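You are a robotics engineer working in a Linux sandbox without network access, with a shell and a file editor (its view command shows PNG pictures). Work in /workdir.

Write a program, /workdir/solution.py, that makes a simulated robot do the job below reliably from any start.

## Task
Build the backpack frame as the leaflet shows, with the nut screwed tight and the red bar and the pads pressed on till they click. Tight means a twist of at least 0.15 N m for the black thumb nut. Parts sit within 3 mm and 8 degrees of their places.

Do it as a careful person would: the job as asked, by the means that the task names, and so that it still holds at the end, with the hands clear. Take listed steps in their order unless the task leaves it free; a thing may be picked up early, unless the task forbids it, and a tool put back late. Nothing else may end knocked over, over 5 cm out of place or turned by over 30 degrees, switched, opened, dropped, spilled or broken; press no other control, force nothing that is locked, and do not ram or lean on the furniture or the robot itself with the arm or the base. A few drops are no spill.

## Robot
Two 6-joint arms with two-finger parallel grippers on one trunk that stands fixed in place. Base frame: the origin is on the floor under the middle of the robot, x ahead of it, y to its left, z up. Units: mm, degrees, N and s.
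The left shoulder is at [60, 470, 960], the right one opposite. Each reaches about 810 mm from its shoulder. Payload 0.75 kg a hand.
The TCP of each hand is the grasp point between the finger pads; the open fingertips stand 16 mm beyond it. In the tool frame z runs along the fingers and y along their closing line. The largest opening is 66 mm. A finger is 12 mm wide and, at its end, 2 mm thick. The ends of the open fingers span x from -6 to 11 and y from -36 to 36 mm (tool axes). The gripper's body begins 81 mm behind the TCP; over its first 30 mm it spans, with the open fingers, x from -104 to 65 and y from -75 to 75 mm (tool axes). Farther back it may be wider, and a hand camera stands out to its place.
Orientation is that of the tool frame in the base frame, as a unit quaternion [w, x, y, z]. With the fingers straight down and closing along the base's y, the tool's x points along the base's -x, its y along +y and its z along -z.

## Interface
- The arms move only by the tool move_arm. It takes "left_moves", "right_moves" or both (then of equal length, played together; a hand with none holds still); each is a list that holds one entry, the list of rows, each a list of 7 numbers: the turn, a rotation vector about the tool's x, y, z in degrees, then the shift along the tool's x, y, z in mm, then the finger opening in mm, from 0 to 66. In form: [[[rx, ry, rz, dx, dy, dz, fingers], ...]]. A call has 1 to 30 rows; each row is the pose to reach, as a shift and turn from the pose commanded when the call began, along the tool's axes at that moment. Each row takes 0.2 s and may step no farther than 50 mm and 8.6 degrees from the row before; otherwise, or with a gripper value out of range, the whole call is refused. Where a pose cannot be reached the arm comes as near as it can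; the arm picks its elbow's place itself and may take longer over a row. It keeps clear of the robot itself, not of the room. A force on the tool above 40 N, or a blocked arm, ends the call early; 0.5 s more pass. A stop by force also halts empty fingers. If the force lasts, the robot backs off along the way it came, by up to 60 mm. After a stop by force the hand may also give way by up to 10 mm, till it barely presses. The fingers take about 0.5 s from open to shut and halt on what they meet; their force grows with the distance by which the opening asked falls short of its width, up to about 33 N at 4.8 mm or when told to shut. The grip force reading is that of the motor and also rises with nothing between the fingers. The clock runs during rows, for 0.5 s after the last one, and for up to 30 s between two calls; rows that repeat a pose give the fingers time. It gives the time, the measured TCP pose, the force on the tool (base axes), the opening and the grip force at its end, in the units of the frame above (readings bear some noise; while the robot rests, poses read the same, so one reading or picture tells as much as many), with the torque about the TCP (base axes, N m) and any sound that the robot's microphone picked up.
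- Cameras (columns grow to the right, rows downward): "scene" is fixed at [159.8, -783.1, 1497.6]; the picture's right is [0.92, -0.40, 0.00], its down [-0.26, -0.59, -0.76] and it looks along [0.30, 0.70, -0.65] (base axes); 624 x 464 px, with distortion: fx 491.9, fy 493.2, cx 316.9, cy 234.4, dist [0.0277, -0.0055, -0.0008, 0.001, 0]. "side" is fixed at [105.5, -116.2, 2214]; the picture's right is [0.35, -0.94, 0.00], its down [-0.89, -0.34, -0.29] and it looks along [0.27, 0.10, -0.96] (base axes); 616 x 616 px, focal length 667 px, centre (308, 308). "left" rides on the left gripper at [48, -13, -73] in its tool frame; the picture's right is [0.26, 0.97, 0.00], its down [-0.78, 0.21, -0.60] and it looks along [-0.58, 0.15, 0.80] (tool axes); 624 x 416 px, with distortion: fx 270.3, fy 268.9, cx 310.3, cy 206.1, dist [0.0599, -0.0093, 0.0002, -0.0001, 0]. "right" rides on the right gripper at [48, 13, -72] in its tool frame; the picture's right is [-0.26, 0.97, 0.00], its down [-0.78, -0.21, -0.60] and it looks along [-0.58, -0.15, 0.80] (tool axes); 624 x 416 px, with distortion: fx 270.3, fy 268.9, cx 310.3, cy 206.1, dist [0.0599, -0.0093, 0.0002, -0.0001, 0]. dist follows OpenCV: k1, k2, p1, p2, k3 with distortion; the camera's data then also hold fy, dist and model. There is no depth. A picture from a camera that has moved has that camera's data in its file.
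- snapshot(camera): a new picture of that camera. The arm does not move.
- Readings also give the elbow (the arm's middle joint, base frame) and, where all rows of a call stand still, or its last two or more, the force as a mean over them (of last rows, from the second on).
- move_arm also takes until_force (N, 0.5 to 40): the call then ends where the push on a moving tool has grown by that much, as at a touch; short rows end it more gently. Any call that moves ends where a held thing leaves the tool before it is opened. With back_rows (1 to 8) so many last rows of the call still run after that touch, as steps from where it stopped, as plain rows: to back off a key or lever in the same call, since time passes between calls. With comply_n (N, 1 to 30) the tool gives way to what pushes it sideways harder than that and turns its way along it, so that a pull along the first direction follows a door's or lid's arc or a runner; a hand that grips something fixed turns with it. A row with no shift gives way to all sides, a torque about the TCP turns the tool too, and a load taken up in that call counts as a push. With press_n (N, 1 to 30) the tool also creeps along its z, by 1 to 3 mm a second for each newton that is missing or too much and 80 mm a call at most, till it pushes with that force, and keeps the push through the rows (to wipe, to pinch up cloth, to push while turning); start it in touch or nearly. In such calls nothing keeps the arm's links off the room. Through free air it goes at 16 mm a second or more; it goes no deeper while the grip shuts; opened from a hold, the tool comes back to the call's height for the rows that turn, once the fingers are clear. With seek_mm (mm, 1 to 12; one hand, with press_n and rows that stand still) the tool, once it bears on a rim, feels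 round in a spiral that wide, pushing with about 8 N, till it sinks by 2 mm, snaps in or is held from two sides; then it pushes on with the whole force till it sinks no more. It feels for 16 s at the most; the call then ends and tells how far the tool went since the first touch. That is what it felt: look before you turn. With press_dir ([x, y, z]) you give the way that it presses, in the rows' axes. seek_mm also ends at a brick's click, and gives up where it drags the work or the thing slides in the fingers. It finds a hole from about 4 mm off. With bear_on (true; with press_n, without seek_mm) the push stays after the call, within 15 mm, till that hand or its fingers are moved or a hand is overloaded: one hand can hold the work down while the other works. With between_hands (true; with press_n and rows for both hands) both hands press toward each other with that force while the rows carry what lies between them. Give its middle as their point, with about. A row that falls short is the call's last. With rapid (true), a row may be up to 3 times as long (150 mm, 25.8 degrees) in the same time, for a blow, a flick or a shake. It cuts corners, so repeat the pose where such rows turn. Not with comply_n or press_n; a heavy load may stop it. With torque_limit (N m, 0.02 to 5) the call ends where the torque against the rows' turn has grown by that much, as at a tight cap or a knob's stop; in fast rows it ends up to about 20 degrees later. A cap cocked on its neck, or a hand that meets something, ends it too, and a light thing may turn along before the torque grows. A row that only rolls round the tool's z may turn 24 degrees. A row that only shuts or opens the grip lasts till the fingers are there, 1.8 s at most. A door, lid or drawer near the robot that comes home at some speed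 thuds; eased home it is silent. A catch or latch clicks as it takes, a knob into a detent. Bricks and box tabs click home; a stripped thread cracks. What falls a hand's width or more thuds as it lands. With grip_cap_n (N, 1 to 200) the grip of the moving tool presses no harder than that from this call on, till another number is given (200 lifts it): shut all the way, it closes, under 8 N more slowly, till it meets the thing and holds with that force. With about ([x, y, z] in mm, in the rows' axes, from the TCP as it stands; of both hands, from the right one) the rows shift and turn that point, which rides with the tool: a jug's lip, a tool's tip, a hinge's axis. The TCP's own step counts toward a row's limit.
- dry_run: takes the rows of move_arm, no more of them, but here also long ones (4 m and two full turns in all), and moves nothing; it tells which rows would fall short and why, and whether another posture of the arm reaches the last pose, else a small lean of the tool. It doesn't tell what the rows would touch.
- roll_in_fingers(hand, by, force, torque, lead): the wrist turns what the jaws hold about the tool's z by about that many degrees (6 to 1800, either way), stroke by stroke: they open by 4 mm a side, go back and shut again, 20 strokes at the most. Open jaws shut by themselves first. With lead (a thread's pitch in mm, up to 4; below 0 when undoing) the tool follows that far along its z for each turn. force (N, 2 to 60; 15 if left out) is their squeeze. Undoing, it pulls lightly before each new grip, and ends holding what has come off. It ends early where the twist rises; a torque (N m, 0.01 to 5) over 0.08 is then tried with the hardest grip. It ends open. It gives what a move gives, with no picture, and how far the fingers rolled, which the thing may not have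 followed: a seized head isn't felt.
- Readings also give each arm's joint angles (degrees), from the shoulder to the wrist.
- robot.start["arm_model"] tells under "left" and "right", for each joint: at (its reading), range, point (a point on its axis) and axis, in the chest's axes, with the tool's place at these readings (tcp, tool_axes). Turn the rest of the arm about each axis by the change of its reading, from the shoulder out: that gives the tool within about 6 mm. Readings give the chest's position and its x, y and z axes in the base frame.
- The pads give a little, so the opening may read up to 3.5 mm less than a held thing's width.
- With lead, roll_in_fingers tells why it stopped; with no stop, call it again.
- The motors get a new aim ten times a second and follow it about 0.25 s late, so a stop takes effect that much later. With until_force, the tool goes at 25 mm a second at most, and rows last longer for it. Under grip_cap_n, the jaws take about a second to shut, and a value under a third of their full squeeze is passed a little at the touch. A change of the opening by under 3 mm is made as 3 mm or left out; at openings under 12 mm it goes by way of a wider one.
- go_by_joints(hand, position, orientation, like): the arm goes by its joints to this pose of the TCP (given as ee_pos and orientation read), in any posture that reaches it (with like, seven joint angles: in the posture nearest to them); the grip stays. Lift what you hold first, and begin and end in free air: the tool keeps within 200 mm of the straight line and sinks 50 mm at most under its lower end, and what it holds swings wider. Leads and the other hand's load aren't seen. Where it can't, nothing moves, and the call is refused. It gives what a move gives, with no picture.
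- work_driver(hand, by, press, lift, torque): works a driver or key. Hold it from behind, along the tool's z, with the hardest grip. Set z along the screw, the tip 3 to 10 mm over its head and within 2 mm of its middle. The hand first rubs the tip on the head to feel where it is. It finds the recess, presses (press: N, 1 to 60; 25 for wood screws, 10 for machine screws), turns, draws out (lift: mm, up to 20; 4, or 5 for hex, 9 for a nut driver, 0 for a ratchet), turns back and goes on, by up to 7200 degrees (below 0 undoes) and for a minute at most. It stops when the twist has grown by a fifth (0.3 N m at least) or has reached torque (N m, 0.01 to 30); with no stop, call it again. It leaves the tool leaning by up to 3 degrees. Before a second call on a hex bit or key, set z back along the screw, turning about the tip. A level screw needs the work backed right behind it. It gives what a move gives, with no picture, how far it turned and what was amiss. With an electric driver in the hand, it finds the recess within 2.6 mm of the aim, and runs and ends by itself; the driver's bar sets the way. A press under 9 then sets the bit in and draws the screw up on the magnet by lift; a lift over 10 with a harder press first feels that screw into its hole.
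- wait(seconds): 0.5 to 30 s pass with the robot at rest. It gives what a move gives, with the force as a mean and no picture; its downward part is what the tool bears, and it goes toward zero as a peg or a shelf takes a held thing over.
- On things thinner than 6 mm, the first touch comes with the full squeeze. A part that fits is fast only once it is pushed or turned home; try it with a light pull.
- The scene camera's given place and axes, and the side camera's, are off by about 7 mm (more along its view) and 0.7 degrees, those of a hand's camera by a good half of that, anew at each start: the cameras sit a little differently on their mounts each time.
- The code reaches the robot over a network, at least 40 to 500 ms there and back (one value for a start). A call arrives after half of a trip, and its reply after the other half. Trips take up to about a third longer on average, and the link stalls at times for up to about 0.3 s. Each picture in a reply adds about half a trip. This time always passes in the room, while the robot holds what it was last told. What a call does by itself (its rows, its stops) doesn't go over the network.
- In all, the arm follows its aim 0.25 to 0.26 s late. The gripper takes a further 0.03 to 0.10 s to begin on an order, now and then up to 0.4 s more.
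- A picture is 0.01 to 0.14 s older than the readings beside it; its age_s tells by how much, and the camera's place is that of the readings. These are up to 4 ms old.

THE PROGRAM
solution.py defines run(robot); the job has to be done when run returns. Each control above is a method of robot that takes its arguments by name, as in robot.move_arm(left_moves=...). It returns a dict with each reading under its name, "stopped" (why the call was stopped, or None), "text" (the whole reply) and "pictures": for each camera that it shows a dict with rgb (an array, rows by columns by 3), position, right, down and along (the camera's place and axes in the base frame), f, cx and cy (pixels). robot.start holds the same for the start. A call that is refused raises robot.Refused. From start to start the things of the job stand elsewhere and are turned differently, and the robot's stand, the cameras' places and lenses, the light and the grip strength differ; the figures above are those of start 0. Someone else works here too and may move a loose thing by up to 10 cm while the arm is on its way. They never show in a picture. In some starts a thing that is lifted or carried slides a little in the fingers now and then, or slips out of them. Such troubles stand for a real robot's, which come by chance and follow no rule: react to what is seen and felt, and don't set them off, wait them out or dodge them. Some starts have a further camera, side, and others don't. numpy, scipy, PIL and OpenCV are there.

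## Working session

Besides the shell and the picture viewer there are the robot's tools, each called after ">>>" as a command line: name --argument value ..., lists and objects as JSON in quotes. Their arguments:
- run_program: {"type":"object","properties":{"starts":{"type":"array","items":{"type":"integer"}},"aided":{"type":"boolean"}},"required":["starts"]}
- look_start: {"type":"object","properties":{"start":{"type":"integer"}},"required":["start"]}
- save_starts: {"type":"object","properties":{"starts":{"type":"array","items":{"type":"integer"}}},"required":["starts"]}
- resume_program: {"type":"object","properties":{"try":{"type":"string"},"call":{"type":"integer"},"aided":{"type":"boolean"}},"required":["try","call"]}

Start 0 reads:
t: 0.0
left_ee_pos: [349.1, 331.1, 1063.1]
left_orientation: [-0.006, 0.0, 1.0, 0.003]
left_force: [-0.1, -0.3, 0.2]
left_wrist_torque: [-0.01, -0.01, 0.0]
left_gripper_width: 65.9
left_gripper_force: 0.1
left_joint angles: [25.7, -6.8, 0.0, 97.2, 0.0, 90.5, 25.6]
left_elbow: [81.1, 460.2, 1264.9]
right_ee_pos: [288.4, -10.9, 1043.3]
right_orientation: [-0.003, -0.002, 1.0, -0.008]
right_force: [-0.6, -0.3, -0.4]
right_wrist_torque: [0.02, 0.01, 0.01]
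right_gripper_width: 65.9
right_gripper_force: 0.1
right_joint angles: [63.5, 36.5, 0.0, 38.6, 0.0, 105.9, 63.3]
right_elbow: [161.0, -267.2, 1165.9]
chest position: [0.1, 0.2, 960.0]
chest axes: [[1.0, 0.0, 0.0], [0.0, 1.0, 0.0], [0.0, 0.0, 1.0]]
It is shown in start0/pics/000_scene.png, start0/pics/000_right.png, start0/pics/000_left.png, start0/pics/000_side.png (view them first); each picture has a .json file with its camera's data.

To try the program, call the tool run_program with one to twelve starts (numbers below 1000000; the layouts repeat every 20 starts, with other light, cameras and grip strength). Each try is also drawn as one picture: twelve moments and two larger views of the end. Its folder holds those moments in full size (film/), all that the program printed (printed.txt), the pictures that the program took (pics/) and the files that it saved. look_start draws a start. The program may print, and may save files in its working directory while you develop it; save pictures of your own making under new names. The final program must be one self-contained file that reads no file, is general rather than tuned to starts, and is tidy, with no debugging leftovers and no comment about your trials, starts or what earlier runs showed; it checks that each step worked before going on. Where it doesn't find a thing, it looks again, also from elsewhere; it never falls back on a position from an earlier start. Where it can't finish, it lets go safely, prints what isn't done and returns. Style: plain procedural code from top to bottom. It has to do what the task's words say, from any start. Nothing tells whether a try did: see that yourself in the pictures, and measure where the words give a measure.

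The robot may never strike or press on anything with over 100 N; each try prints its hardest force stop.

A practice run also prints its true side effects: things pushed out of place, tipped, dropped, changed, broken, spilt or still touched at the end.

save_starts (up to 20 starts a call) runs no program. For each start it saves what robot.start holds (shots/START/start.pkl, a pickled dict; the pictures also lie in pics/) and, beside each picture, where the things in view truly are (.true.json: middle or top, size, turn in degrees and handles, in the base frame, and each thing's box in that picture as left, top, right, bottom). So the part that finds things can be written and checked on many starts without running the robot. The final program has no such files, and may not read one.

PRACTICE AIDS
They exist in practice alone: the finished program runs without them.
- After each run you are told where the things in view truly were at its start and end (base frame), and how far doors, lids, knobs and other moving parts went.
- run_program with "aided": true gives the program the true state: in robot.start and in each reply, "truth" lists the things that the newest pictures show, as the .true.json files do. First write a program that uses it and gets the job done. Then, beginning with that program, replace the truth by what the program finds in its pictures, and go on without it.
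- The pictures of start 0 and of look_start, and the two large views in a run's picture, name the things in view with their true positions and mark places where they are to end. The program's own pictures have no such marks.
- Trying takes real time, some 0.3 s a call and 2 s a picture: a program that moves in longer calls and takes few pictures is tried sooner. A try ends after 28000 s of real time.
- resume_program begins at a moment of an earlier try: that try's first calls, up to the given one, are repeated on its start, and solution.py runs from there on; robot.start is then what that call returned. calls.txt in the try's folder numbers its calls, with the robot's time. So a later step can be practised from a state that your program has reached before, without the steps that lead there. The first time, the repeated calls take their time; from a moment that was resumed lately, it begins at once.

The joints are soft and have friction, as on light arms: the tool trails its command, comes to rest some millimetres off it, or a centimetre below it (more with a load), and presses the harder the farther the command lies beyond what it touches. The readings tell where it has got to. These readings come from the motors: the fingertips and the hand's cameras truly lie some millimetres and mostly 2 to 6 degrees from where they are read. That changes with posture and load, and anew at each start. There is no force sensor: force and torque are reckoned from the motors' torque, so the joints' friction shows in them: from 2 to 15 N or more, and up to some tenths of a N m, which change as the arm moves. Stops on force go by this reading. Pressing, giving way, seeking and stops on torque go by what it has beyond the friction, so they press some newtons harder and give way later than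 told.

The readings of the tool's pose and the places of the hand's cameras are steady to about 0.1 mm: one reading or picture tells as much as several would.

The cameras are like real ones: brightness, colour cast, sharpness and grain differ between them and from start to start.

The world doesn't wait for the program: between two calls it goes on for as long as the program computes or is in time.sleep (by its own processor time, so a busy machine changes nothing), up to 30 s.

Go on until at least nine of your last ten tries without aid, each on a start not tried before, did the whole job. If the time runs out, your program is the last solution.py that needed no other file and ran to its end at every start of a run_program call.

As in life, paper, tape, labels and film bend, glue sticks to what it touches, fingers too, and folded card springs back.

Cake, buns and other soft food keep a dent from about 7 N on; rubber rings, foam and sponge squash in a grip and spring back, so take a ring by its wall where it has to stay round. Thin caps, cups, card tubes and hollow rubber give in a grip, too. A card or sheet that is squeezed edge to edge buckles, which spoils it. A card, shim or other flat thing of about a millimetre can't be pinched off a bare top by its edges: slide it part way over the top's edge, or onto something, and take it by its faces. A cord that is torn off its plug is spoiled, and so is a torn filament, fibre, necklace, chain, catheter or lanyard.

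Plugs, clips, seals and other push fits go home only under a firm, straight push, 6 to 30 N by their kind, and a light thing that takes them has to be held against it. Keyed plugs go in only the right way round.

```bash
cd /workdir; ls -laR . | head -50; nproc; free -g; python3 -c "import cv2, scipy, numpy; print(cv2.__version__, scipy.__version__, numpy.__version__)"; for f in start0/pics/*.json; do echo $f; cat $f; echo; done
```

```text
.:
total 16
drwxr-xr-x  4 agent agent 4096 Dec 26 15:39 .
drwxr-xr-x 22 root  root  4096 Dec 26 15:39 ..
drwxr-xr-x  2 agent agent 4096 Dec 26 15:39 pics
drwxr-xr-x  3 agent agent 4096 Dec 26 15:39 start0

./pics:
total 8
drwxr-xr-x 2 agent agent 4096 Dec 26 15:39 .
drwxr-xr-x 4 agent agent 4096 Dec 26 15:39 ..

./start0:
total 12
drwxr-xr-x 3 agent agent 4096 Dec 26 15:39 .
drwxr-xr-x 4 agent agent 4096 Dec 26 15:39 ..
drwxr-xr-x 2 agent agent 4096 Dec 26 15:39 pics

./start0/pics:
total 1776
drwxr-xr-x 2 agent agent   4096 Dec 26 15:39 .
drwxr-xr-x 3 agent agent   4096 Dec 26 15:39 ..
-rw-r--r-- 1 agent agent    272 Jan  1  1970 000_left.json
-rw-r--r-- 1 agent agent 336182 Jan  1  1970 000_left.png
-rw-r--r-- 1 agent agent    275 Jan  1  1970 000_right.json
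-rw-r--r-- 1 agent agent 401976 Jan  1  1970 000_right.png
-rw-r--r-- 1 agent agent    275 Jan  1  1970 000_scene.json
-rw-r--r-- 1 agent agent 435095 Jan  1  1970 000_scene.png
-rw-r--r-- 1 agent agent    197 Jan  1  1970 000_side.json
-rw-r--r-- 1 agent agent 606370 Jan  1  1970 000_side.png
2
               total        used        free      shared  buff/cache   available
Mem:               3           0           3           0           0           3
Swap:              0           0           0
4.12.0 1.16.1 2.3.5
start0/pics/000_left.json
{"position": [301.1, 319.1, 1136.8], "right": [-0.2545, 0.967, 0.0111], "down": [0.7831, 0.1993, 0.589], "along": [0.5674, 0.1586, -0.808], "f": 270.3, "cx": 310.3, "cy": 206.1, "fy": 268.9, "dist": [0.0599, -0.0093, 0.0002, -0.0001, 0], "model": "radial", "age_s": 0.079}
start0/pics/000_right.json
{"position": [240.3, 3.0, 1116.3], "right": [0.2549, 0.9668, -0.0155], "down": [0.7799, -0.1961, 0.5945], "along": [0.5718, -0.1636, -0.8039], "f": 270.3, "cx": 310.3, "cy": 206.1, "fy": 268.9, "dist": [0.0599, -0.0093, 0.0002, -0.0001, 0], "model": "radial", "age_s": 0.092}
start0/pics/000_scene.json
{"position": [159.8, -783.1, 1497.6], "right": [0.9173, -0.3982, 0.0], "down": [-0.2582, -0.5949, -0.7612], "along": [0.3031, 0.6982, -0.6485], "f": 491.9, "cx": 316.9, "cy": 234.4, "fy": 493.2, "dist": [0.0277, -0.0055, -0.0008, 0.001, 0], "model": "radial", "age_s": 0.091}
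start0/pics/000_side.json
{"position": [105.5, -116.2, 2214.0], "right": [0.3526, -0.9358, 0.0], "down": [-0.8945, -0.3371, -0.2937], "along": [0.2748, 0.1036, -0.9559], "f": 667.2, "cx": 308.0, "cy": 308.0, "age_s": 0.108}
```

View /workdir/start0/pics/000_scene.png

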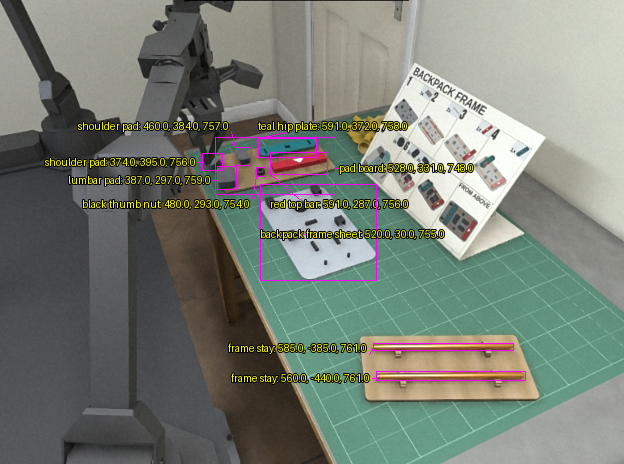

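View /workdir/start0/pics/000_right.png

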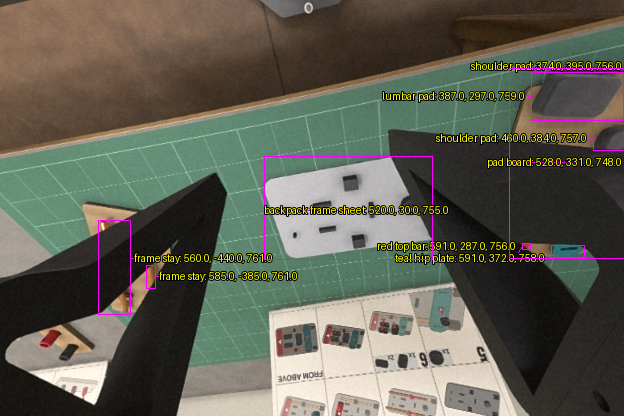

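View /workdir/start0/pics/000_left.png

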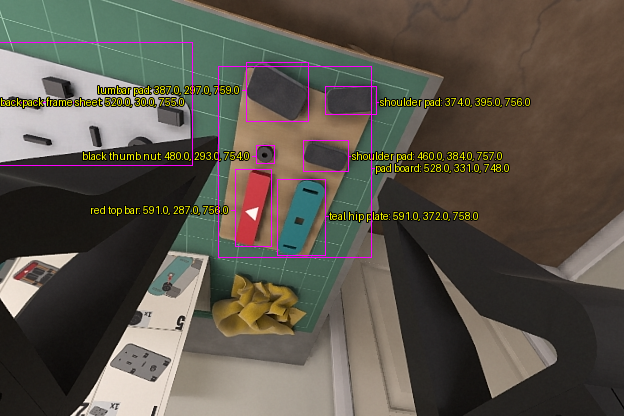

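View /workdir/start0/pics/000_side.png

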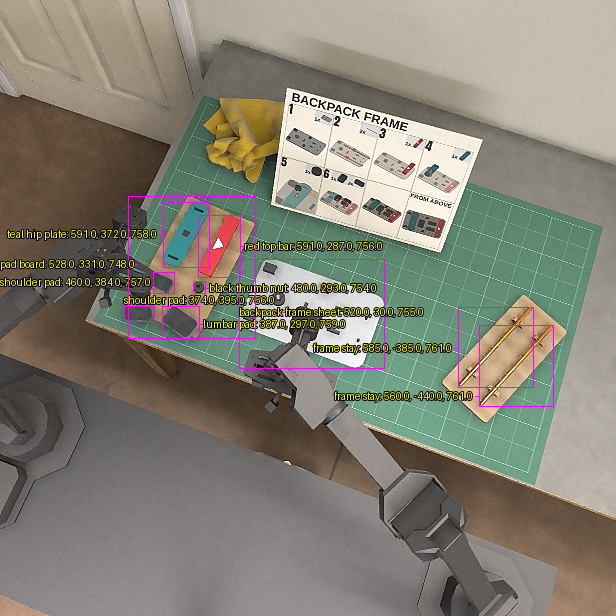

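>>> save_starts --starts '[0,1,2,3,4,5,6,7,8,9,10,11,12,13,14,15,16,17,18,19]'

```text
shots/0: start.pkl, pics/000_scene.true.json, pics/000_right.true.json, pics/000_left.true.json, pics/000_side.true.json
shots/1: start.pkl, pics/000_scene.true.json, pics/000_right.true.json, pics/000_left.true.json, pics/000_side.true.json
shots/2: start.pkl, pics/000_scene.true.json, pics/000_right.true.json, pics/000_left.true.json, pics/000_side.true.json
shots/3: start.pkl, pics/000_scene.true.json, pics/000_right.true.json, pics/000_left.true.json, pics/000_side.true.json
shots/4: start.pkl, pics/000_scene.true.json, pics/000_right.true.json, pics/000_left.true.json, pics/000_side.true.json
shots/5: start.pkl, pics/000_scene.true.json, pics/000_right.true.json, pics/000_left.true.json, pics/000_side.true.json
shots/6: start.pkl, pics/000_scene.true.json, pics/000_right.true.json, pics/000_left.true.json, pics/000_side.true.json
shots/7: start.pkl, pics/000_scene.true.json, pics/000_right.true.json, pics/000_left.true.json, pics/000_side.true.json
shots/8: start.pkl, pics/000_scene.true.json, pics/000_right.true.json, pics/000_left.true.json, pics/000_side.true.json
shots/9: start.pkl, pics/000_scene.true.json, pics/000_right.true.json, pics/000_left.true.json, pics/000_side.true.json
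shots/10: start.pkl, pics/000_scene.true.json, pics/000_right.true.json, pics/000_left.true.json, pics/000_side.true.json
shots/11: start.pkl, pics/000_scene.true.json, pics/000_right.true.json, pics/000_left.true.json, pics/000_side.true.json
shots/12: start.pkl, pics/000_scene.true.json, pics/000_right.true.json, pics/000_left.true.json, pics/000_side.true.json
shots/13: start.pkl, pics/000_scene.true.json, pics/000_right.true.json, pics/000_left.true.json, pics/000_side.true.json
shots/14: start.pkl, pics/000_scene.true.json, pics/000_right.true.json, pics/000_left.true.json, pics/000_side.true.json
shots/15: start.pkl, pics/000_scene.true.json, pics/000_right.true.json, pics/000_left.true.json, pics/000_side.true.json
shots/16: start.pkl, pics/000_scene.true.json, pics/000_right.true.json, pics/000_left.true.json, pics/000_side.true.json
shots/17: start.pkl, pics/000_scene.true.json, pics/000_right.true.json, pics/000_left.true.json, pics/000_side.true.json
shots/18: start.pkl, pics/000_scene.true.json, pics/000_right.true.json, pics/000_left.true.json, pics/000_side.true.json
shots/19: start.pkl, pics/000_scene.true.json, pics/000_right.true.json, pics/000_left.true.json, pics/000_side.true.json
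```

```bash
cd /workdir; ls shots/0 shots/0/pics; cat shots/0/pics/000_side.true.json; python3 -c "
import pickle, numpy as np
d=pickle.load(open('shots/0/start.pkl','rb'))
for k,v in d.items():
    if k=='pictures':
        for c,p in v.items(): print(c,{a:(b if a!='rgb' else b.shape) for a,b in p.items()})
    else: print(k,':',v)
"; pip list 2>/dev/null
```

```text
shots/0:
pics
start.pkl

shots/0/pics:
000_left.json
000_left.png
000_left.true.json
000_right.json
000_right.png
000_right.true.json
000_scene.json
000_scene.png
000_scene.true.json
000_side.json
000_side.png
000_side.true.json
{"time_s": 0.0, "things": [{"name": "frame stay", "centre": [585.0, -385.0, 761.0], "size": [10.0, 10.0, 250.0], "yaw": 66.0, "tilt": 90, "foot_top_z": [755.0, 767.0], "box": [458, 307, 533, 387]}, {"name": "frame stay", "centre": [560.0, -440.0, 761.0], "size": [10.0, 10.0, 250.0], "yaw": 66.0, "tilt": 90, "foot_top_z": [755.0, 767.0], "box": [479, 325, 553, 406]}, {"name": "teal hip plate", "centre": [591.0, 372.0, 758.0], "size": [48.0, 170.0, 5.0], "yaw": -94.0, "tilt": 0, "foot_top_z": [756.0, 761.0], "box": [163, 202, 209, 267]}, {"name": "red top bar", "centre": [591.0, 287.0, 756.0], "size": [34.0, 156.0, 16.0], "yaw": -94.0, "tilt": 0, "foot_top_z": [748.0, 764.0], "box": [198, 215, 240, 277]}, {"name": "black thumb nut", "centre": [480.0, 293.0, 754.0], "size": [26.0, 24.0, 12.0], "yaw": 68.0, "tilt": 0, "foot_top_z": [748.0, 760.0], "box": [193, 281, 205, 293]}, {"name": "shoulder pad", "centre": [460.0, 384.0, 757.0], "size": [66.0, 32.0, 18.0], "yaw": -94.0, "tilt": 0, "foot_top_z": [748.0, 766.0], "box": [153, 272, 174, 293]}, {"name": "shoulder pad", "centre": [374.0, 395.0, 756.0], "size": [66.0, 32.0, 18.0], "yaw": 106.0, "tilt": 19, "foot_top_z": [739.0, 774.0],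 "box": [124, 306, 154, 321]}, {"name": "lumbar pad", "centre": [387.0, 297.0, 759.0], "size": [46.0, 74.0, 22.0], "yaw": -14.0, "tilt": 0, "foot_top_z": [748.0, 770.0], "box": [162, 306, 199, 339]}, {"name": "pad board", "centre": [528.0, 331.0, 748.0], "size": [180.0, 310.0, 16.0], "yaw": -94.0, "tilt": 0, "foot_top_z": [740.0, 756.0], "box": [128, 196, 255, 338]}, {"name": "backpack frame sheet", "centre": [520.0, 30.0, 755.0], "size": [300.0, 180.0, 31.0], "yaw": -90.0, "tilt": 0, "foot_top_z": [740.0, 771.0], "box": [239, 259, 384, 368]}]}stopped : None
text : t: 0.0
left_ee_pos: [349.1, 331.1, 1063.1]
left_orientation: [-0.006, 0.0, 1.0, 0.003]
left_force: [-0.1, -0.3, 0.2]
left_wrist_torque: [-0.01, -0.01, 0.0]
left_gripper_width: 65.9
left_gripper_force: 0.1
left_joint angles: [25.7, -6.8, 0.0, 97.2, 0.0, 90.5, 25.6]
left_elbow: [81.1, 460.2, 1264.9]
right_ee_pos: [288.4, -10.9, 1043.3]
right_orientation: [-0.003, -0.002, 1.0, -0.008]
right_force: [-0.6, -0.3, -0.4]
right_wrist_torque: [0.02, 0.01, 0.01]
right_gripper_width: 65.9
right_gripper_force: 0.1
right_joint angles: [63.5, 36.5, 0.0, 38.6, 0.0, 105.9, 63.3]
right_elbow: [161.0, -267.2, 1165.9]
chest position: [0.1, 0.2, 960.0]
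chest axes: [[1.0, 0.0, 0.0], [0.0, 1.0, 0.0], [0.0, 0.0, 1.0]]
t : 0.0
left_ee_pos : [349.1, 331.1, 1063.1]
left_orientation : [-0.006, 0.0, 1.0, 0.003]
left_force : [-0.1, -0.3, 0.2]
left_wrist_torque : [-0.01, -0.01, 0.0]
left_gripper_width : 65.9
left_gripper_force : 0.1
left_joint angles : [25.7, -6.8, 0.0, 97.2, 0.0, 90.5, 25.6]
left_elbow : [81.1, 460.2, 1264.9]
right_ee_pos : [288.4, -10.9, 1043.3]
right_orientation : [-0.003, -0.002, 1.0, -0.008]
right_force : [-0.6, -0.3, -0.4]
right_wrist_torque : [0.02, 0.01, 0.01]
right_gripper_width : 65.9
right_gripper_force : 0.1
right_joint angles : [63.5, 36.5, 0.0, 38.6, 0.0, 105.9, 63.3]
right_elbow : [161.0, -267.2, 1165.9]
chest position : [0.1, 0.2, 960.0]
chest axes : [[1.0, 0.0, 0.0], [0.0, 1.0, 0.0], [0.0, 0.0, 1.0]]
scene {'position': array([ 159.8, -783.1, 1497.6]), 'right': array([ 0.9173, -0.3982,  0.    ]), 'down': array([-0.2582, -0.5949, -0.7612]), 'along': array([ 0.3031,  0.6982, -0.6485]), 'f': 491.9, 'cx': 316.9, 'cy': 234.4, 'fy': 493.2, 'dist': array([ 0.0277, -0.0055, -0.0008,  0.001 ,  0.    ]), 'model': 'radial', 'age_s': 0.091, 'rgb': (464, 624, 3)}
right {'position': array([ 240.3,    3. , 1116.3]), 'right': array([ 0.2549,  0.9668, -0.0155]), 'down': array([ 0.7799, -0.1961,  0.5945]), 'along': array([ 0.5718, -0.1636, -0.8039]), 'f': 270.3, 'cx': 310.3, 'cy': 206.1, 'fy': 268.9, 'dist': array([ 0.0599, -0.0093,  0.0002, -0.0001,  0.    ]), 'model': 'radial', 'age_s': 0.092, 'rgb': (416, 624, 3)}
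left {'position': array([ 301.1,  319.1, 1136.8]), 'right': array([-0.2545,  0.967 ,  0.0111]), 'down': array([0.7831, 0.1993, 0.589 ]), 'along': array([ 0.5674,  0.1586, -0.808 ]), 'f': 270.3, 'cx': 310.3, 'cy': 206.1, 'fy': 268.9, 'dist': array([ 0.0599, -0.0093,  0.0002, -0.0001,  0.    ]), 'model': 'radial', 'age_s': 0.079, 'rgb': (416, 624, 3)}
side {'position': array([ 105.5, -116.2, 2214. ]), 'right': array([ 0.3526, -0.9358,  0.    ]), 'down': array([-0.8945, -0.3371, -0.2937]), 'along': array([ 0.2748,  0.1036, -0.9559]), 'f': 667.2, 'cx': 308.0, 'cy': 308.0, 'age_s': 0.108, 'rgb': (616, 616, 3)}
arm_model : {'left': {'at': [25.67, -6.79, 0.0, 97.18, -0.04, 90.5, 25.63], 'range': [[-175.0, 175.0], [-104.0, 70.0], [0.0, 0.0], [2.0, 178.0], [-175.0, 175.0], [-105.0, 126.0], [-175.0, 175.0]], 'point': [[60.0, 470.0, -48.0], [60.0, 470.0, 0.0], [60.0, 470.0, 0.0], [81.3, 459.7, 304.9], [261.6, 373.1, 303.5], [351.7, 329.8, 302.9], [350.3, 330.6, 198.1]], 'axis': [[0.0, 0.0, -1.0], [0.4332, 0.9013, 0.0], [0.0, 0.0, 0.0], [0.4332, 0.9013, 0.0], [-0.9013, 0.4332, 0.0069], [0.4332, 0.9013, 0.0008], [0.0138, -0.0075, 0.9999]], 'slides': [False, False, False, False, False, False, False], 'tcp': [349.0, 331.3, 103.1], 'tool_axes': [[-0.9999, -0.0002, 0.013], [-0.0001, 1.0, 0.0075], [-0.013, 0.0075, -0.9999]]}, 'right': {'at': [63.53, 36.48, 0.0, 38.62, 0.03, 105.91, 63.34], 'range': [[-175.0, 175.0], [-104.0, 70.0], [0.0, 0.0], [2.0, 178.0], [-175.0, 175.0], [-105.0, 126.0], [-175.0, 175.0]], 'point': [[60.0, -470.0, -48.1], [60.0, -470.0, 0.0], [60.0, -470.0, 0.0], [160.8, -267.5, 205.8], [247.0, -94.5, 257.3], [290.1, -8.0, 283.0], [289.2, -9.6, 178.3]], 'axis': [[0.0, 0.0, 1.0], [-0.8952, 0.4457, 0.0], [0.0, 0.0, 0.0], [-0.8952, 0.4457, 0.0], [0.4307, 0.865, 0.2572], [-0.8952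, 0.4456, 0.0005], [-0.0083, -0.0155, -0.9998]], 'slides': [False, False, False, False, False, False, False], 'tcp': [288.5, -11.0, 83.3], 'tool_axes': [[-1.0, -0.0027, 0.0076], [-0.0028, 0.9999, -0.0154], [-0.0075, -0.0155, -0.9999]]}}
```

```bash
cd /workdir; cat > montage.py <<'E'
import sys, cv2, numpy as np
def montage(files, out, cols, scale=1.0):
    ims=[]
    for f in files:
        im=cv2.imread(f)
        if im is None: im=np.zeros((416,624,3),np.uint8)
        im=cv2.resize(im,None,fx=scale,fy=scale,interpolation=cv2.INTER_AREA if scale<1 else cv2.INTER_CUBIC)
        cv2.putText(im,'/'.join(f.split('/')[-3:]),(3,12),0,0.4,(0,255,255),1)
        ims.append(im)
    h=max(i.shape[0] for i in ims); w=max(i.shape[1] for i in ims)
    rows=(len(ims)+cols-1)//cols
    M=np.zeros((rows*h,cols*w,3),np.uint8)
    for k,i in enumerate(ims):
        M[k//cols*h:k//cols*h+i.shape[0],k%cols*w:k%cols*w+i.shape[1]]=i
    cv2.imwrite(out,M)
if __name__=='__main__':
    montage(sys.argv[4:],sys.argv[1],int(sys.argv[2]),float(sys.argv[3]))
E
mkdir -p v; python3 montage.py v/a.png 3 1 shots/{0,1,2,3,4,5,6,7,8}/pics/000_scene.png;  python3 montage.py v/b.png 3 1 shots/{9,10,11,12,13,14,15,16,17,18,19}/pics/000_scene.png
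python3 - <<'E'
import json,glob,pickle
for s in range(20):
    th={}
    for f in glob.glob(f'shots/{s}/pics/*.true.json'):
        for t in json.load(open(f))['things']:
            th[(t['name'],tuple(t['centre']))]=t
    d=pickle.load(open(f'shots/{s}/start.pkl','rb'))
    print('==',s,[k for k in('side',) if k in d],d['left_ee_pos'],d['right_ee_pos'],d['chest position'], d['arm_model']['left']['point'][1], d['arm_model']['right']['point'][1])
    print('   '+'; '.join(f"{k[0].split()[-2][:3]}{k[0].split()[-1][:3]} {[int(x) for x in t['centre']]} {int(t['yaw'])}"+(f" t{t['tilt']}" if t['tilt'] not in(0,90) else '') for k,t in sorted(th.items())))
    if s<4: print('   ',{k[0]:t['size'] for k,t in th.items()})
E
```

```text
== 0 [] [349.1, 331.1, 1063.1] [288.4, -10.9, 1043.3] [0.1, 0.2, 960.0] [60.0, 470.0, 0.0] [60.0, -470.0, 0.0]
   frashe [520, 30, 755] -90; thunut [480, 293, 754] 68; frasta [560, -440, 761] 66; frasta [585, -385, 761] 66; lumpad [387, 297, 759] -14; padboa [528, 331, 748] -94; topbar [591, 287, 756] -94; shopad [374, 395, 756] 106 t19; shopad [460, 384, 757] -94; hippla [591, 372, 758] -94
    {'frame stay': [10.0, 10.0, 250.0], 'teal hip plate': [48.0, 170.0, 5.0], 'red top bar': [34.0, 156.0, 16.0], 'black thumb nut': [26.0, 24.0, 12.0], 'shoulder pad': [66.0, 32.0, 18.0], 'lumbar pad': [46.0, 74.0, 22.0], 'pad board': [180.0, 310.0, 16.0], 'backpack frame sheet': [300.0, 180.0, 31.0]}
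== 1 [] [351.5, 225.0, 1055.2] [282.6, -55.4, 1040.9] [0.1, 0.0, 959.9] [60.0, 470.0, 0.0] [60.0, -470.0, 0.0]
   frashe [520, 30, 755] -90; thunut [387, 148, 746] -114; frasta [492, -385, 761] 98; frasta [500, -445, 761] 98; lumpad [363, 218, 758] 67 t15; padboa [520, 305, 748] -90; topbar [585, 265, 756] -90; shopad [382, 424, 749] -1; shopad [448, 353, 757] -90; hippla [580, 350, 758] -90
    {'frame stay': [10.0, 10.0, 250.0], 'teal hip plate': [48.0, 170.0, 5.0], 'red top bar': [34.0, 156.0, 16.0], 'black thumb nut': [26.0, 24.0, 12.0], 'shoulder pad': [66.0, 32.0, 18.0], 'lumbar pad': [46.0, 74.0, 22.0], 'pad board': [180.0, 310.0, 16.0], 'backpack frame sheet': [300.0, 180.0, 31.0]}
== 2 [] [365.2, 294.5, 1012.9] [283.9, -50.4, 1045.9] [0.0, -0.1, 960.1] [60.0, 470.0, 0.0] [60.0, -470.0, 0.0]
   frashe [470, 30, 755] -90; thunut [404, 279, 754] -3; frasta [504, -425, 761] 89; frasta [505, -365, 761] 89; lumpad [321, 258, 759] -106; padboa [478, 322, 748] -94; topbar [541, 278, 756] -94; shopad [346, 378, 757] -94; shopad [409, 374, 757] -94; hippla [541, 363, 758] -94
    {'frame stay': [10.0, 10.0, 250.0], 'teal hip plate': [48.0, 170.0, 5.0], 'red top bar': [34.0, 156.0, 16.0], 'black thumb nut': [26.0, 24.0, 12.0], 'shoulder pad': [66.0, 32.0, 18.0], 'lumbar pad': [46.0, 74.0, 22.0], 'pad board': [180.0, 310.0, 16.0], 'backpack frame sheet': [300.0, 180.0, 31.0]}
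== 3 [] [355.6, 266.8, 1029.5] [285.3, -37.8, 1054.1] [-0.2, -0.0, 960.1] [60.0, 470.0, 0.0] [60.0, -470.0, 0.0]
   frashe [520, 30, 755] -90; thunut [496, 251, 754] 126; frasta [594, -354, 761] 97; frasta [601, -413, 761] 97; lumpad [420, 277, 759] 1; padboa [539, 327, 748] -89; topbar [605, 288, 756] -89; shopad [403, 372, 757] -89; shopad [466, 373, 757] -89; hippla [598, 373, 758] -89
    {'frame stay': [10.0, 10.0, 250.0], 'teal hip plate': [48.0, 170.0, 5.0], 'red top bar': [34.0, 156.0, 16.0], 'black thumb nut': [26.0, 24.0, 12.0], 'shoulder pad': [66.0, 32.0, 18.0], 'lumbar pad': [46.0, 74.0, 22.0], 'pad board': [180.0, 310.0, 16.0], 'backpack frame sheet': [300.0, 180.0, 31.0]}
== 4 [] [383.3, 275.1, 1013.2] [333.7, -112.2, 1009.3] [-0.1, 0.1, 960.0] [60.0, 470.0, 0.0] [60.0, -470.0, 0.0]
   frashe [520, -20, 755] -90; thunut [468, 193, 754] 90; frasta [575, -406, 761] 115; frasta [600, -460, 761] 115; lumpad [373, 142, 756] -175 t8; padboa [520, 255, 748] -90; topbar [585, 215, 756] -90; shopad [355, 360, 754] -53 t9; shopad [449, 335, 757] 113; hippla [580, 300, 758] -90
== 5 [] [435.5, 365.0, 1050.8] [351.4, -28.1, 1001.6] [0.0, -0.2, 959.9] [60.0, 470.0, 0.0] [60.0, -470.0, 0.0]
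   frashe [570, 80, 755] -90; thunut [518, 293, 754] 90; frasta [577, -288, 761] 105; frasta [593, -346, 761] 105; lumpad [450, 308, 759] 0; padboa [570, 355, 748] -90; topbar [635, 315, 756] -90; shopad [428, 396, 757] -22; shopad [498, 403, 757] -90; hippla [630, 400, 758] -90
== 6 [] [414.3, 347.9, 1062.4] [348.9, -47.2, 985.4] [0.0, -0.1, 960.2] [60.0, 470.0, 0.0] [60.0, -470.0, 0.0]
   frashe [520, 80, 755] -90; thunut [461, 337, 754] -48; frasta [554, -297, 761] 107; frasta [572, -354, 761] 107; lumpad [381, 283, 759] 175; padboa [520, 355, 748] -90; topbar [596, 326, 756] 77; shopad [377, 370, 757] -23; shopad [448, 403, 757] -90; staboa [563, -327, 750] -73; hippla [580, 400, 758] -90
== 7 [] [450.5, 364.6, 995.9] [276.4, -82.6, 1051.5] [-0.1, -0.1, 959.9] [60.0, 470.0, 0.0] [60.0, -470.0, 0.0]Traceback (most recent call last):
  File "<stdin>", line 9, in <module>
  File "<stdin>", line 9, in <genexpr>
IndexError: list index out of range
```

View /workdir/v/a.png

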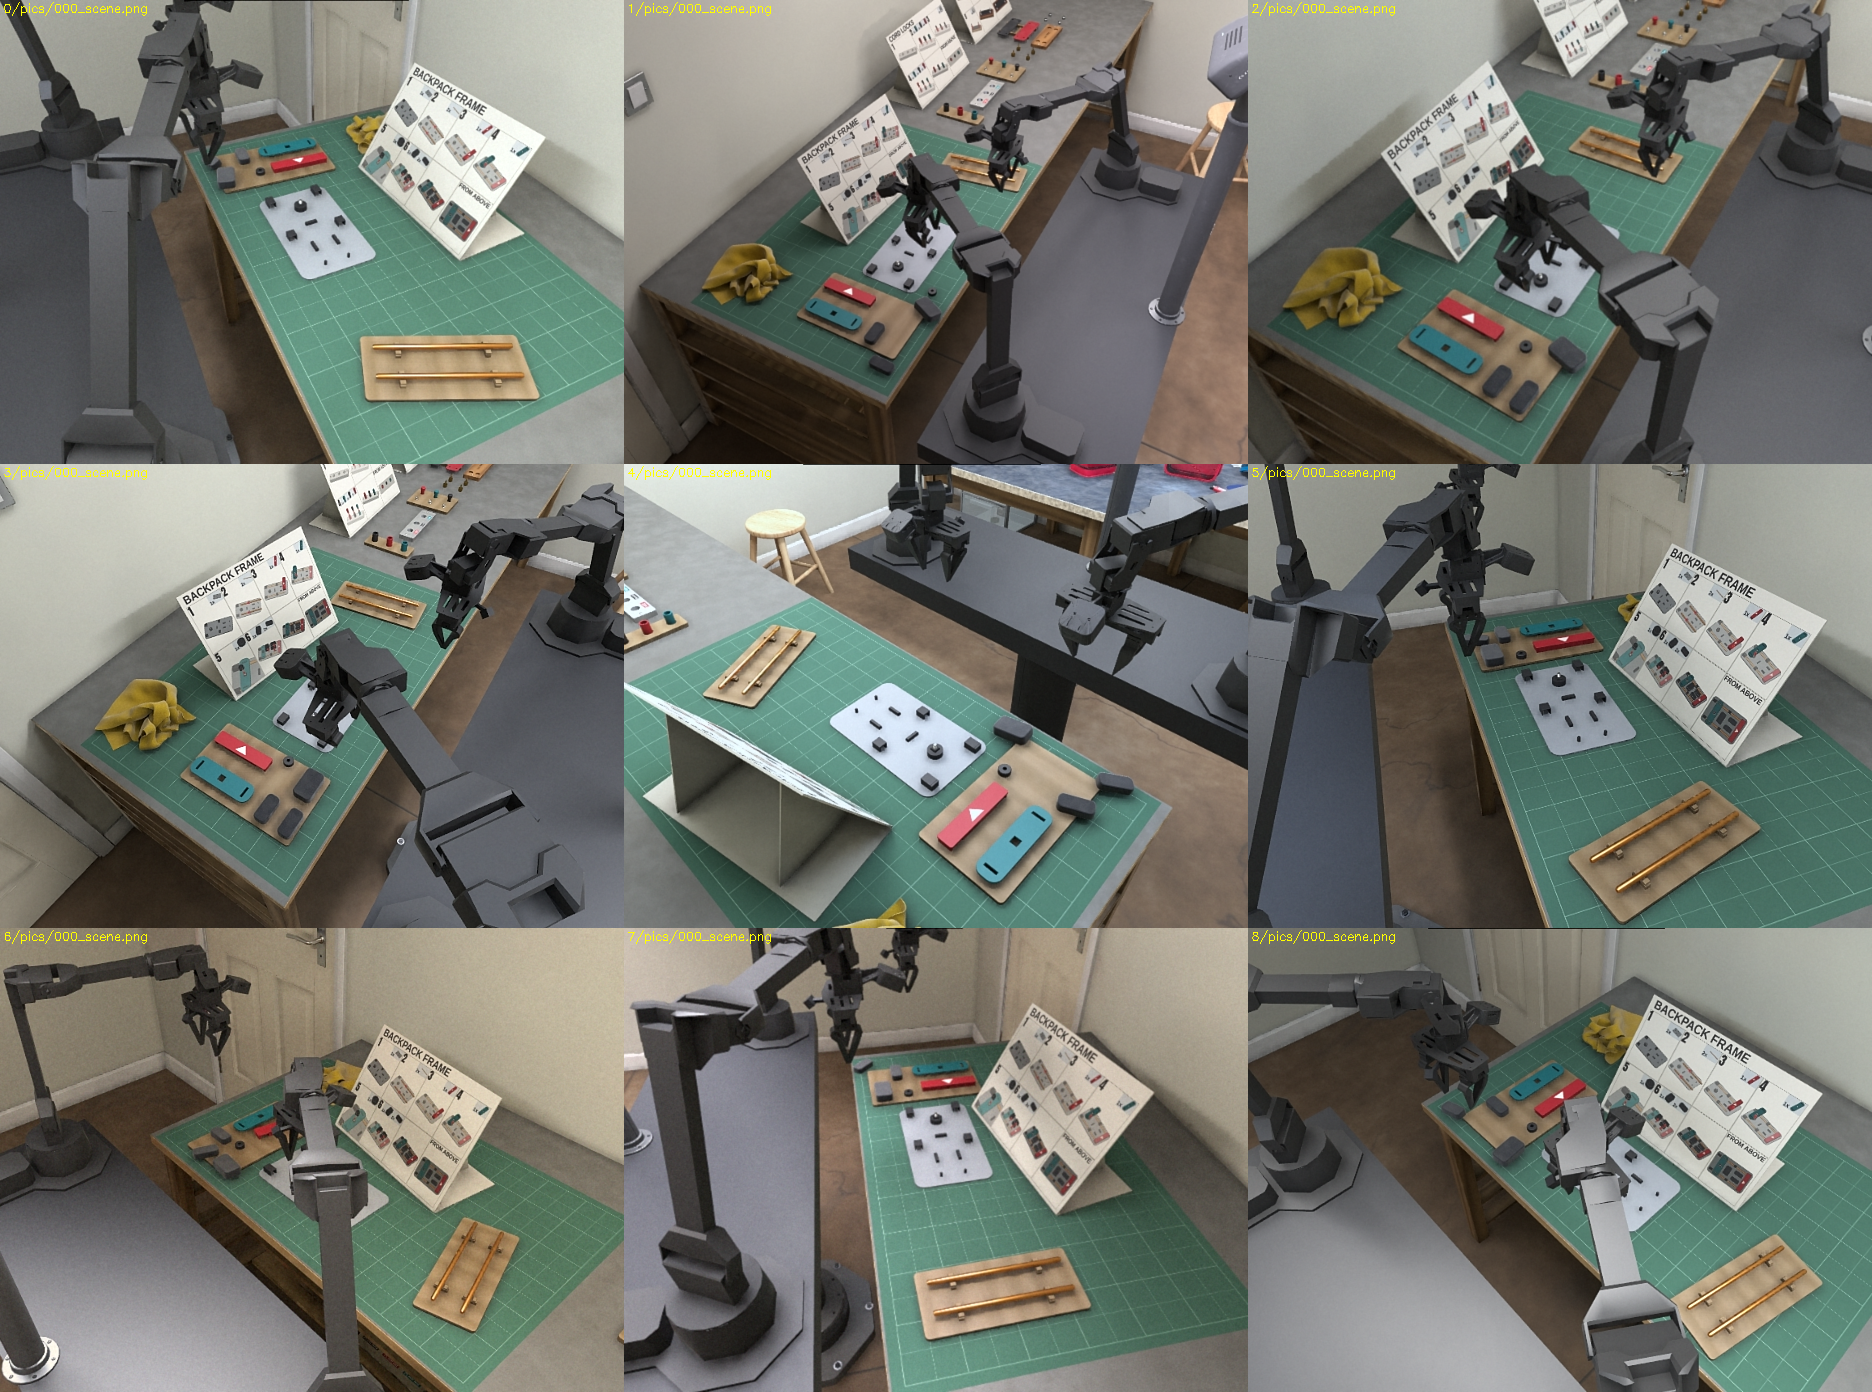

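View /workdir/v/b.png

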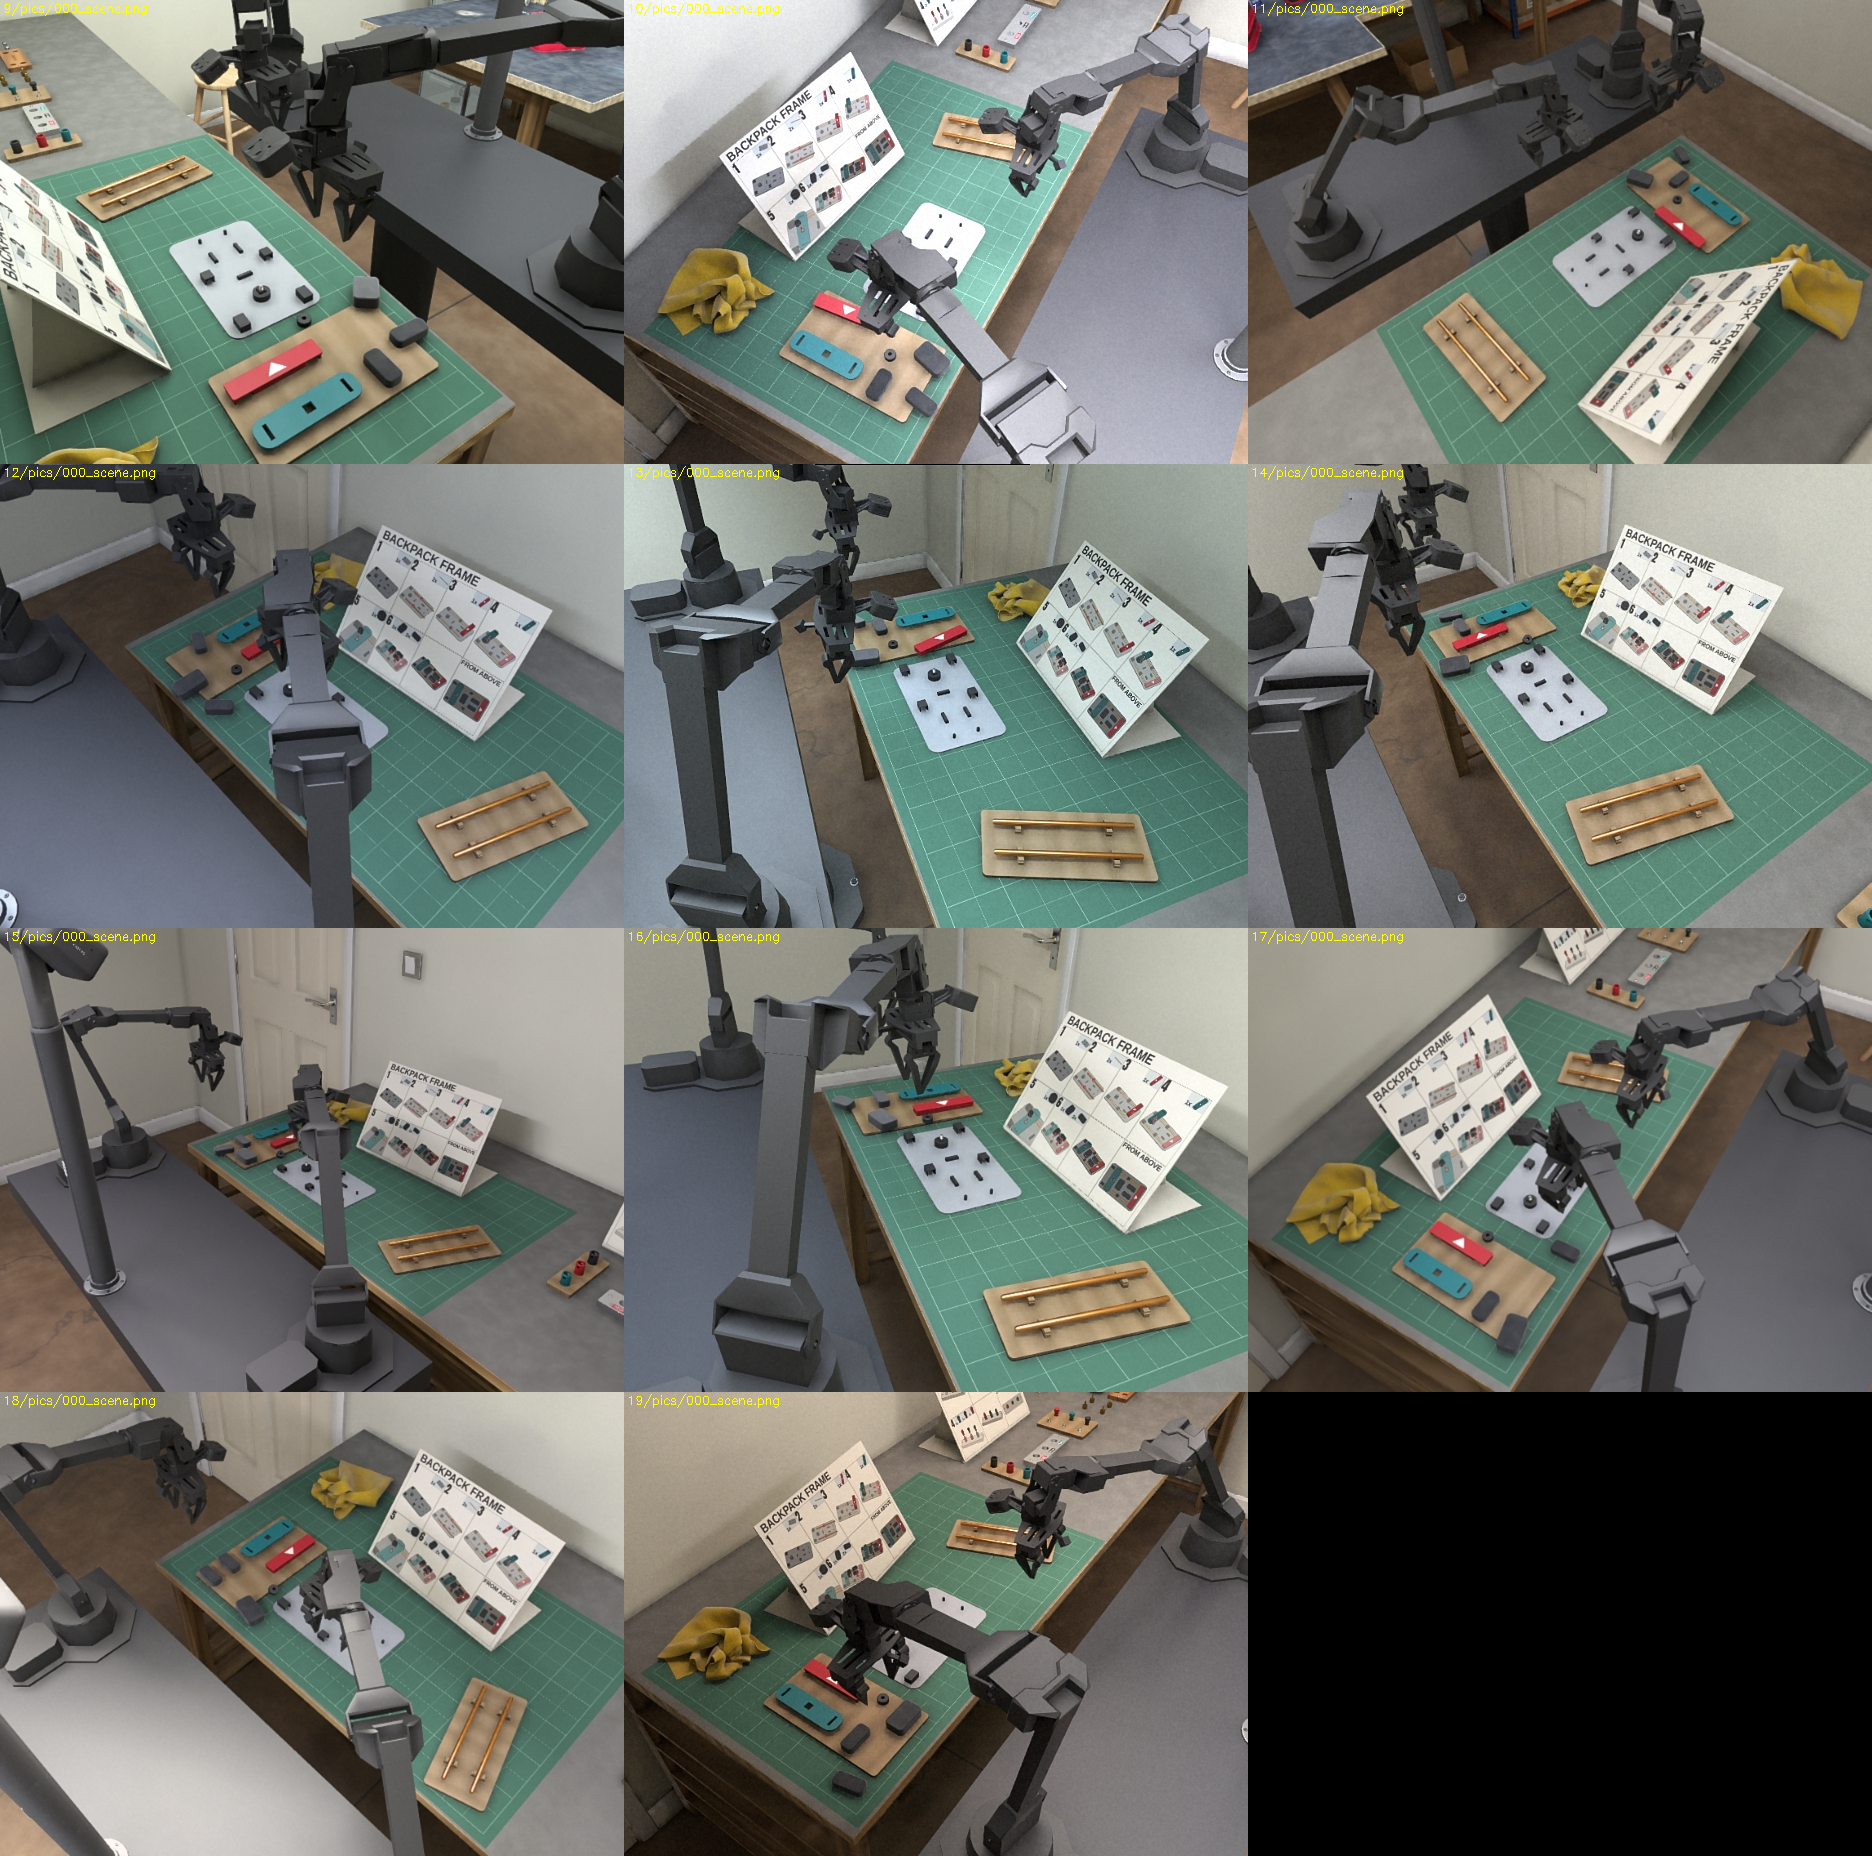

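```bash
cd /workdir; python3 - <<'E'
import json,glob,pickle
for s in range(20):
    th={}
    for f in glob.glob(f'shots/{s}/pics/*.true.json'):
        for t in json.load(open(f))['things']:
            th[(t['name'],tuple(t['centre']))]=t
    d=pickle.load(open(f'shots/{s}/start.pkl','rb'))
    if s>6:
      print('==',s,list(d['pictures']),d['left_ee_pos'],d['right_ee_pos'])
      print('   '+'; '.join(f"{''.join(w[:3] for w in k[0].split()[-2:])} {[int(x) for x in t['centre']]} {int(t['yaw'])}"+(f" t{t['tilt']}" if t['tilt'] not in(0,90) else '') for k,t in sorted(th.items())))
    else: print(s, list(d['pictures']))
    for k,t in th.items():
        if set(t)-{'name','centre','size','yaw','tilt','foot_top_z','box'}: print(t)
E
python3 -c "
import cv2
im=cv2.imread('shots/0/pics/000_side.png')[80:260,260:490]
cv2.imwrite('v/a.png',cv2.resize(im,None,fx=6,fy=6,interpolation=cv2.INTER_CUBIC))"
```

```text
0 ['scene', 'right', 'left', 'side']
1 ['scene', 'right', 'left', 'side']
2 ['scene', 'right', 'left', 'side']
3 ['scene', 'right', 'left', 'side']
4 ['scene', 'right', 'left', 'side']
5 ['scene', 'right', 'left', 'side']
6 ['scene', 'right', 'left', 'side']
== 7 ['scene', 'right', 'left', 'side'] [450.5, 364.6, 995.9] [276.4, -82.6, 1051.5]Traceback (most recent call last):
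  File "<stdin>", line 10, in <module>
  File "<stdin>", line 10, in <genexpr>
KeyError: 'yaw'
```

View /workdir/v/a.png

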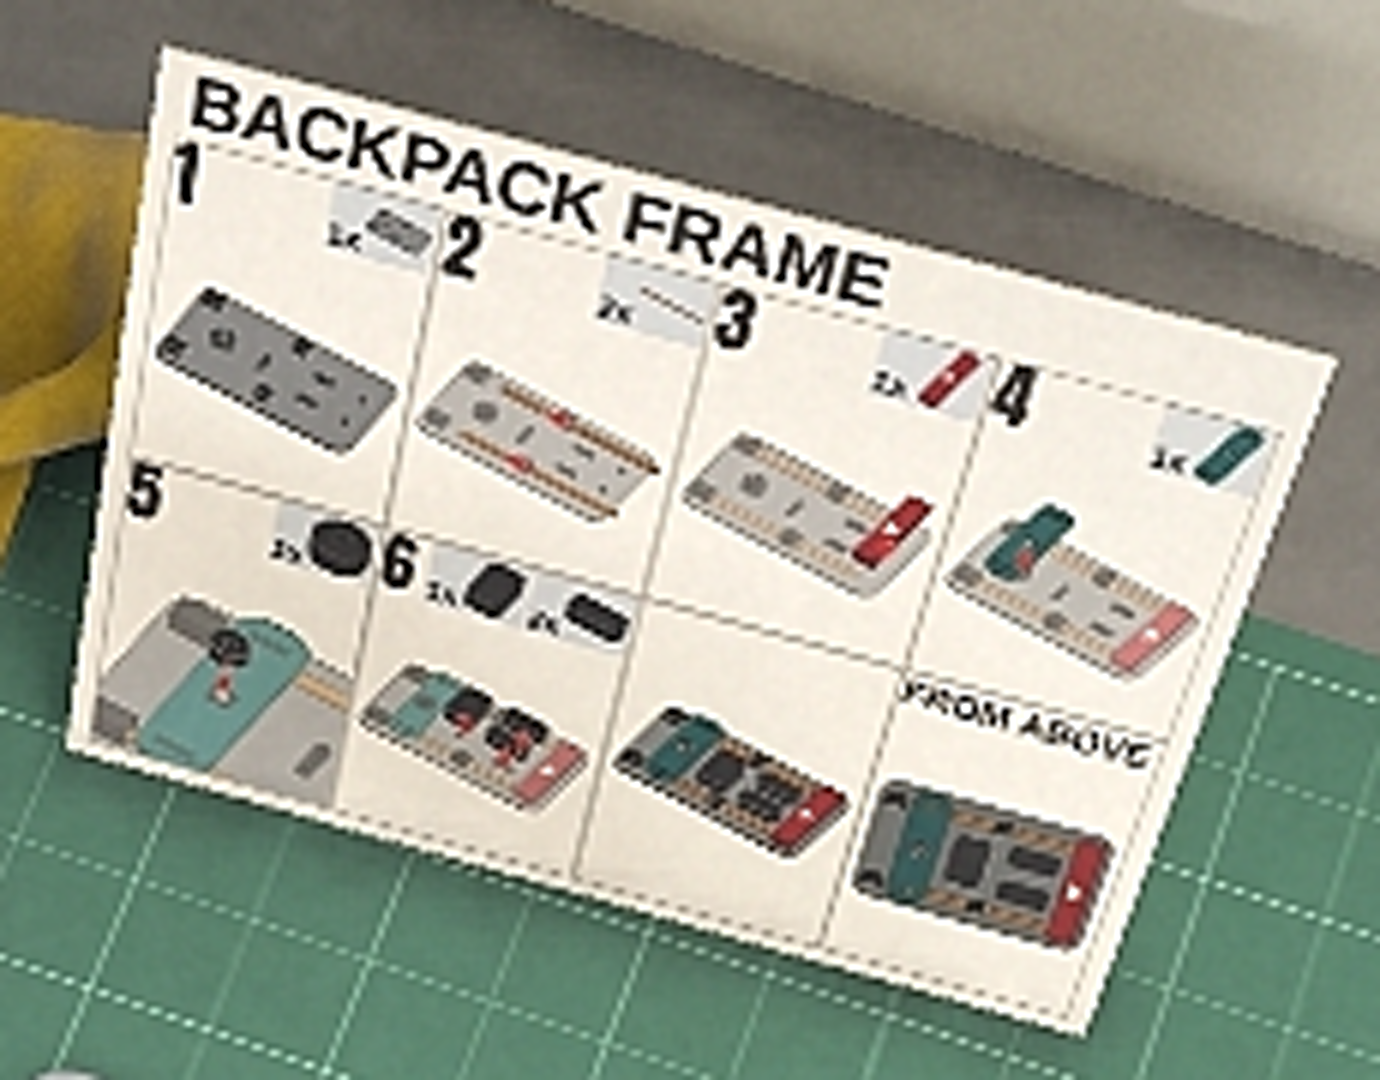

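>>> look_start --start 9

```text
t: 0.0
left_ee_pos: [443.1, 279.3, 998.1]
left_orientation: [-0.007, 0.002, 1.0, 0.004]
left_force: [0.0, 0.1, -0.9]
left_wrist_torque: [-0.01, -0.03, -0.01]
left_gripper_width: 66.1
left_gripper_force: 0.1
left_joint angles: [26.5, 14.6, 0.0, 82.5, -0.1, 83.8, 26.3]
left_elbow: [178.8, 411.1, 1235.3]
right_ee_pos: [349.8, -44.3, 990.4]
right_orientation: [-0.005, -0.003, 1.0, -0.006]
right_force: [0.1, -0.3, -0.7]
right_wrist_torque: [-0.01, 0.01, -0.01]
right_gripper_width: 66.1
right_gripper_force: 0.0
right_joint angles: [55.7, 34.4, 0.0, 52.5, 0.1, 94.1, 55.4]
right_elbow: [182.9, -289.1, 1174.0]
chest position: [0.2, -0.1, 960.0]
chest axes: [[1.0, 0.0, 0.0], [0.0, 1.0, 0.0], [0.0, 0.0, 1.0]]
pictures: runs/002_start9/pics/000_scene.png, runs/002_start9/pics/000_right.png, runs/002_start9/pics/000_left.png, runs/002_start9/pics/000_side.png
```

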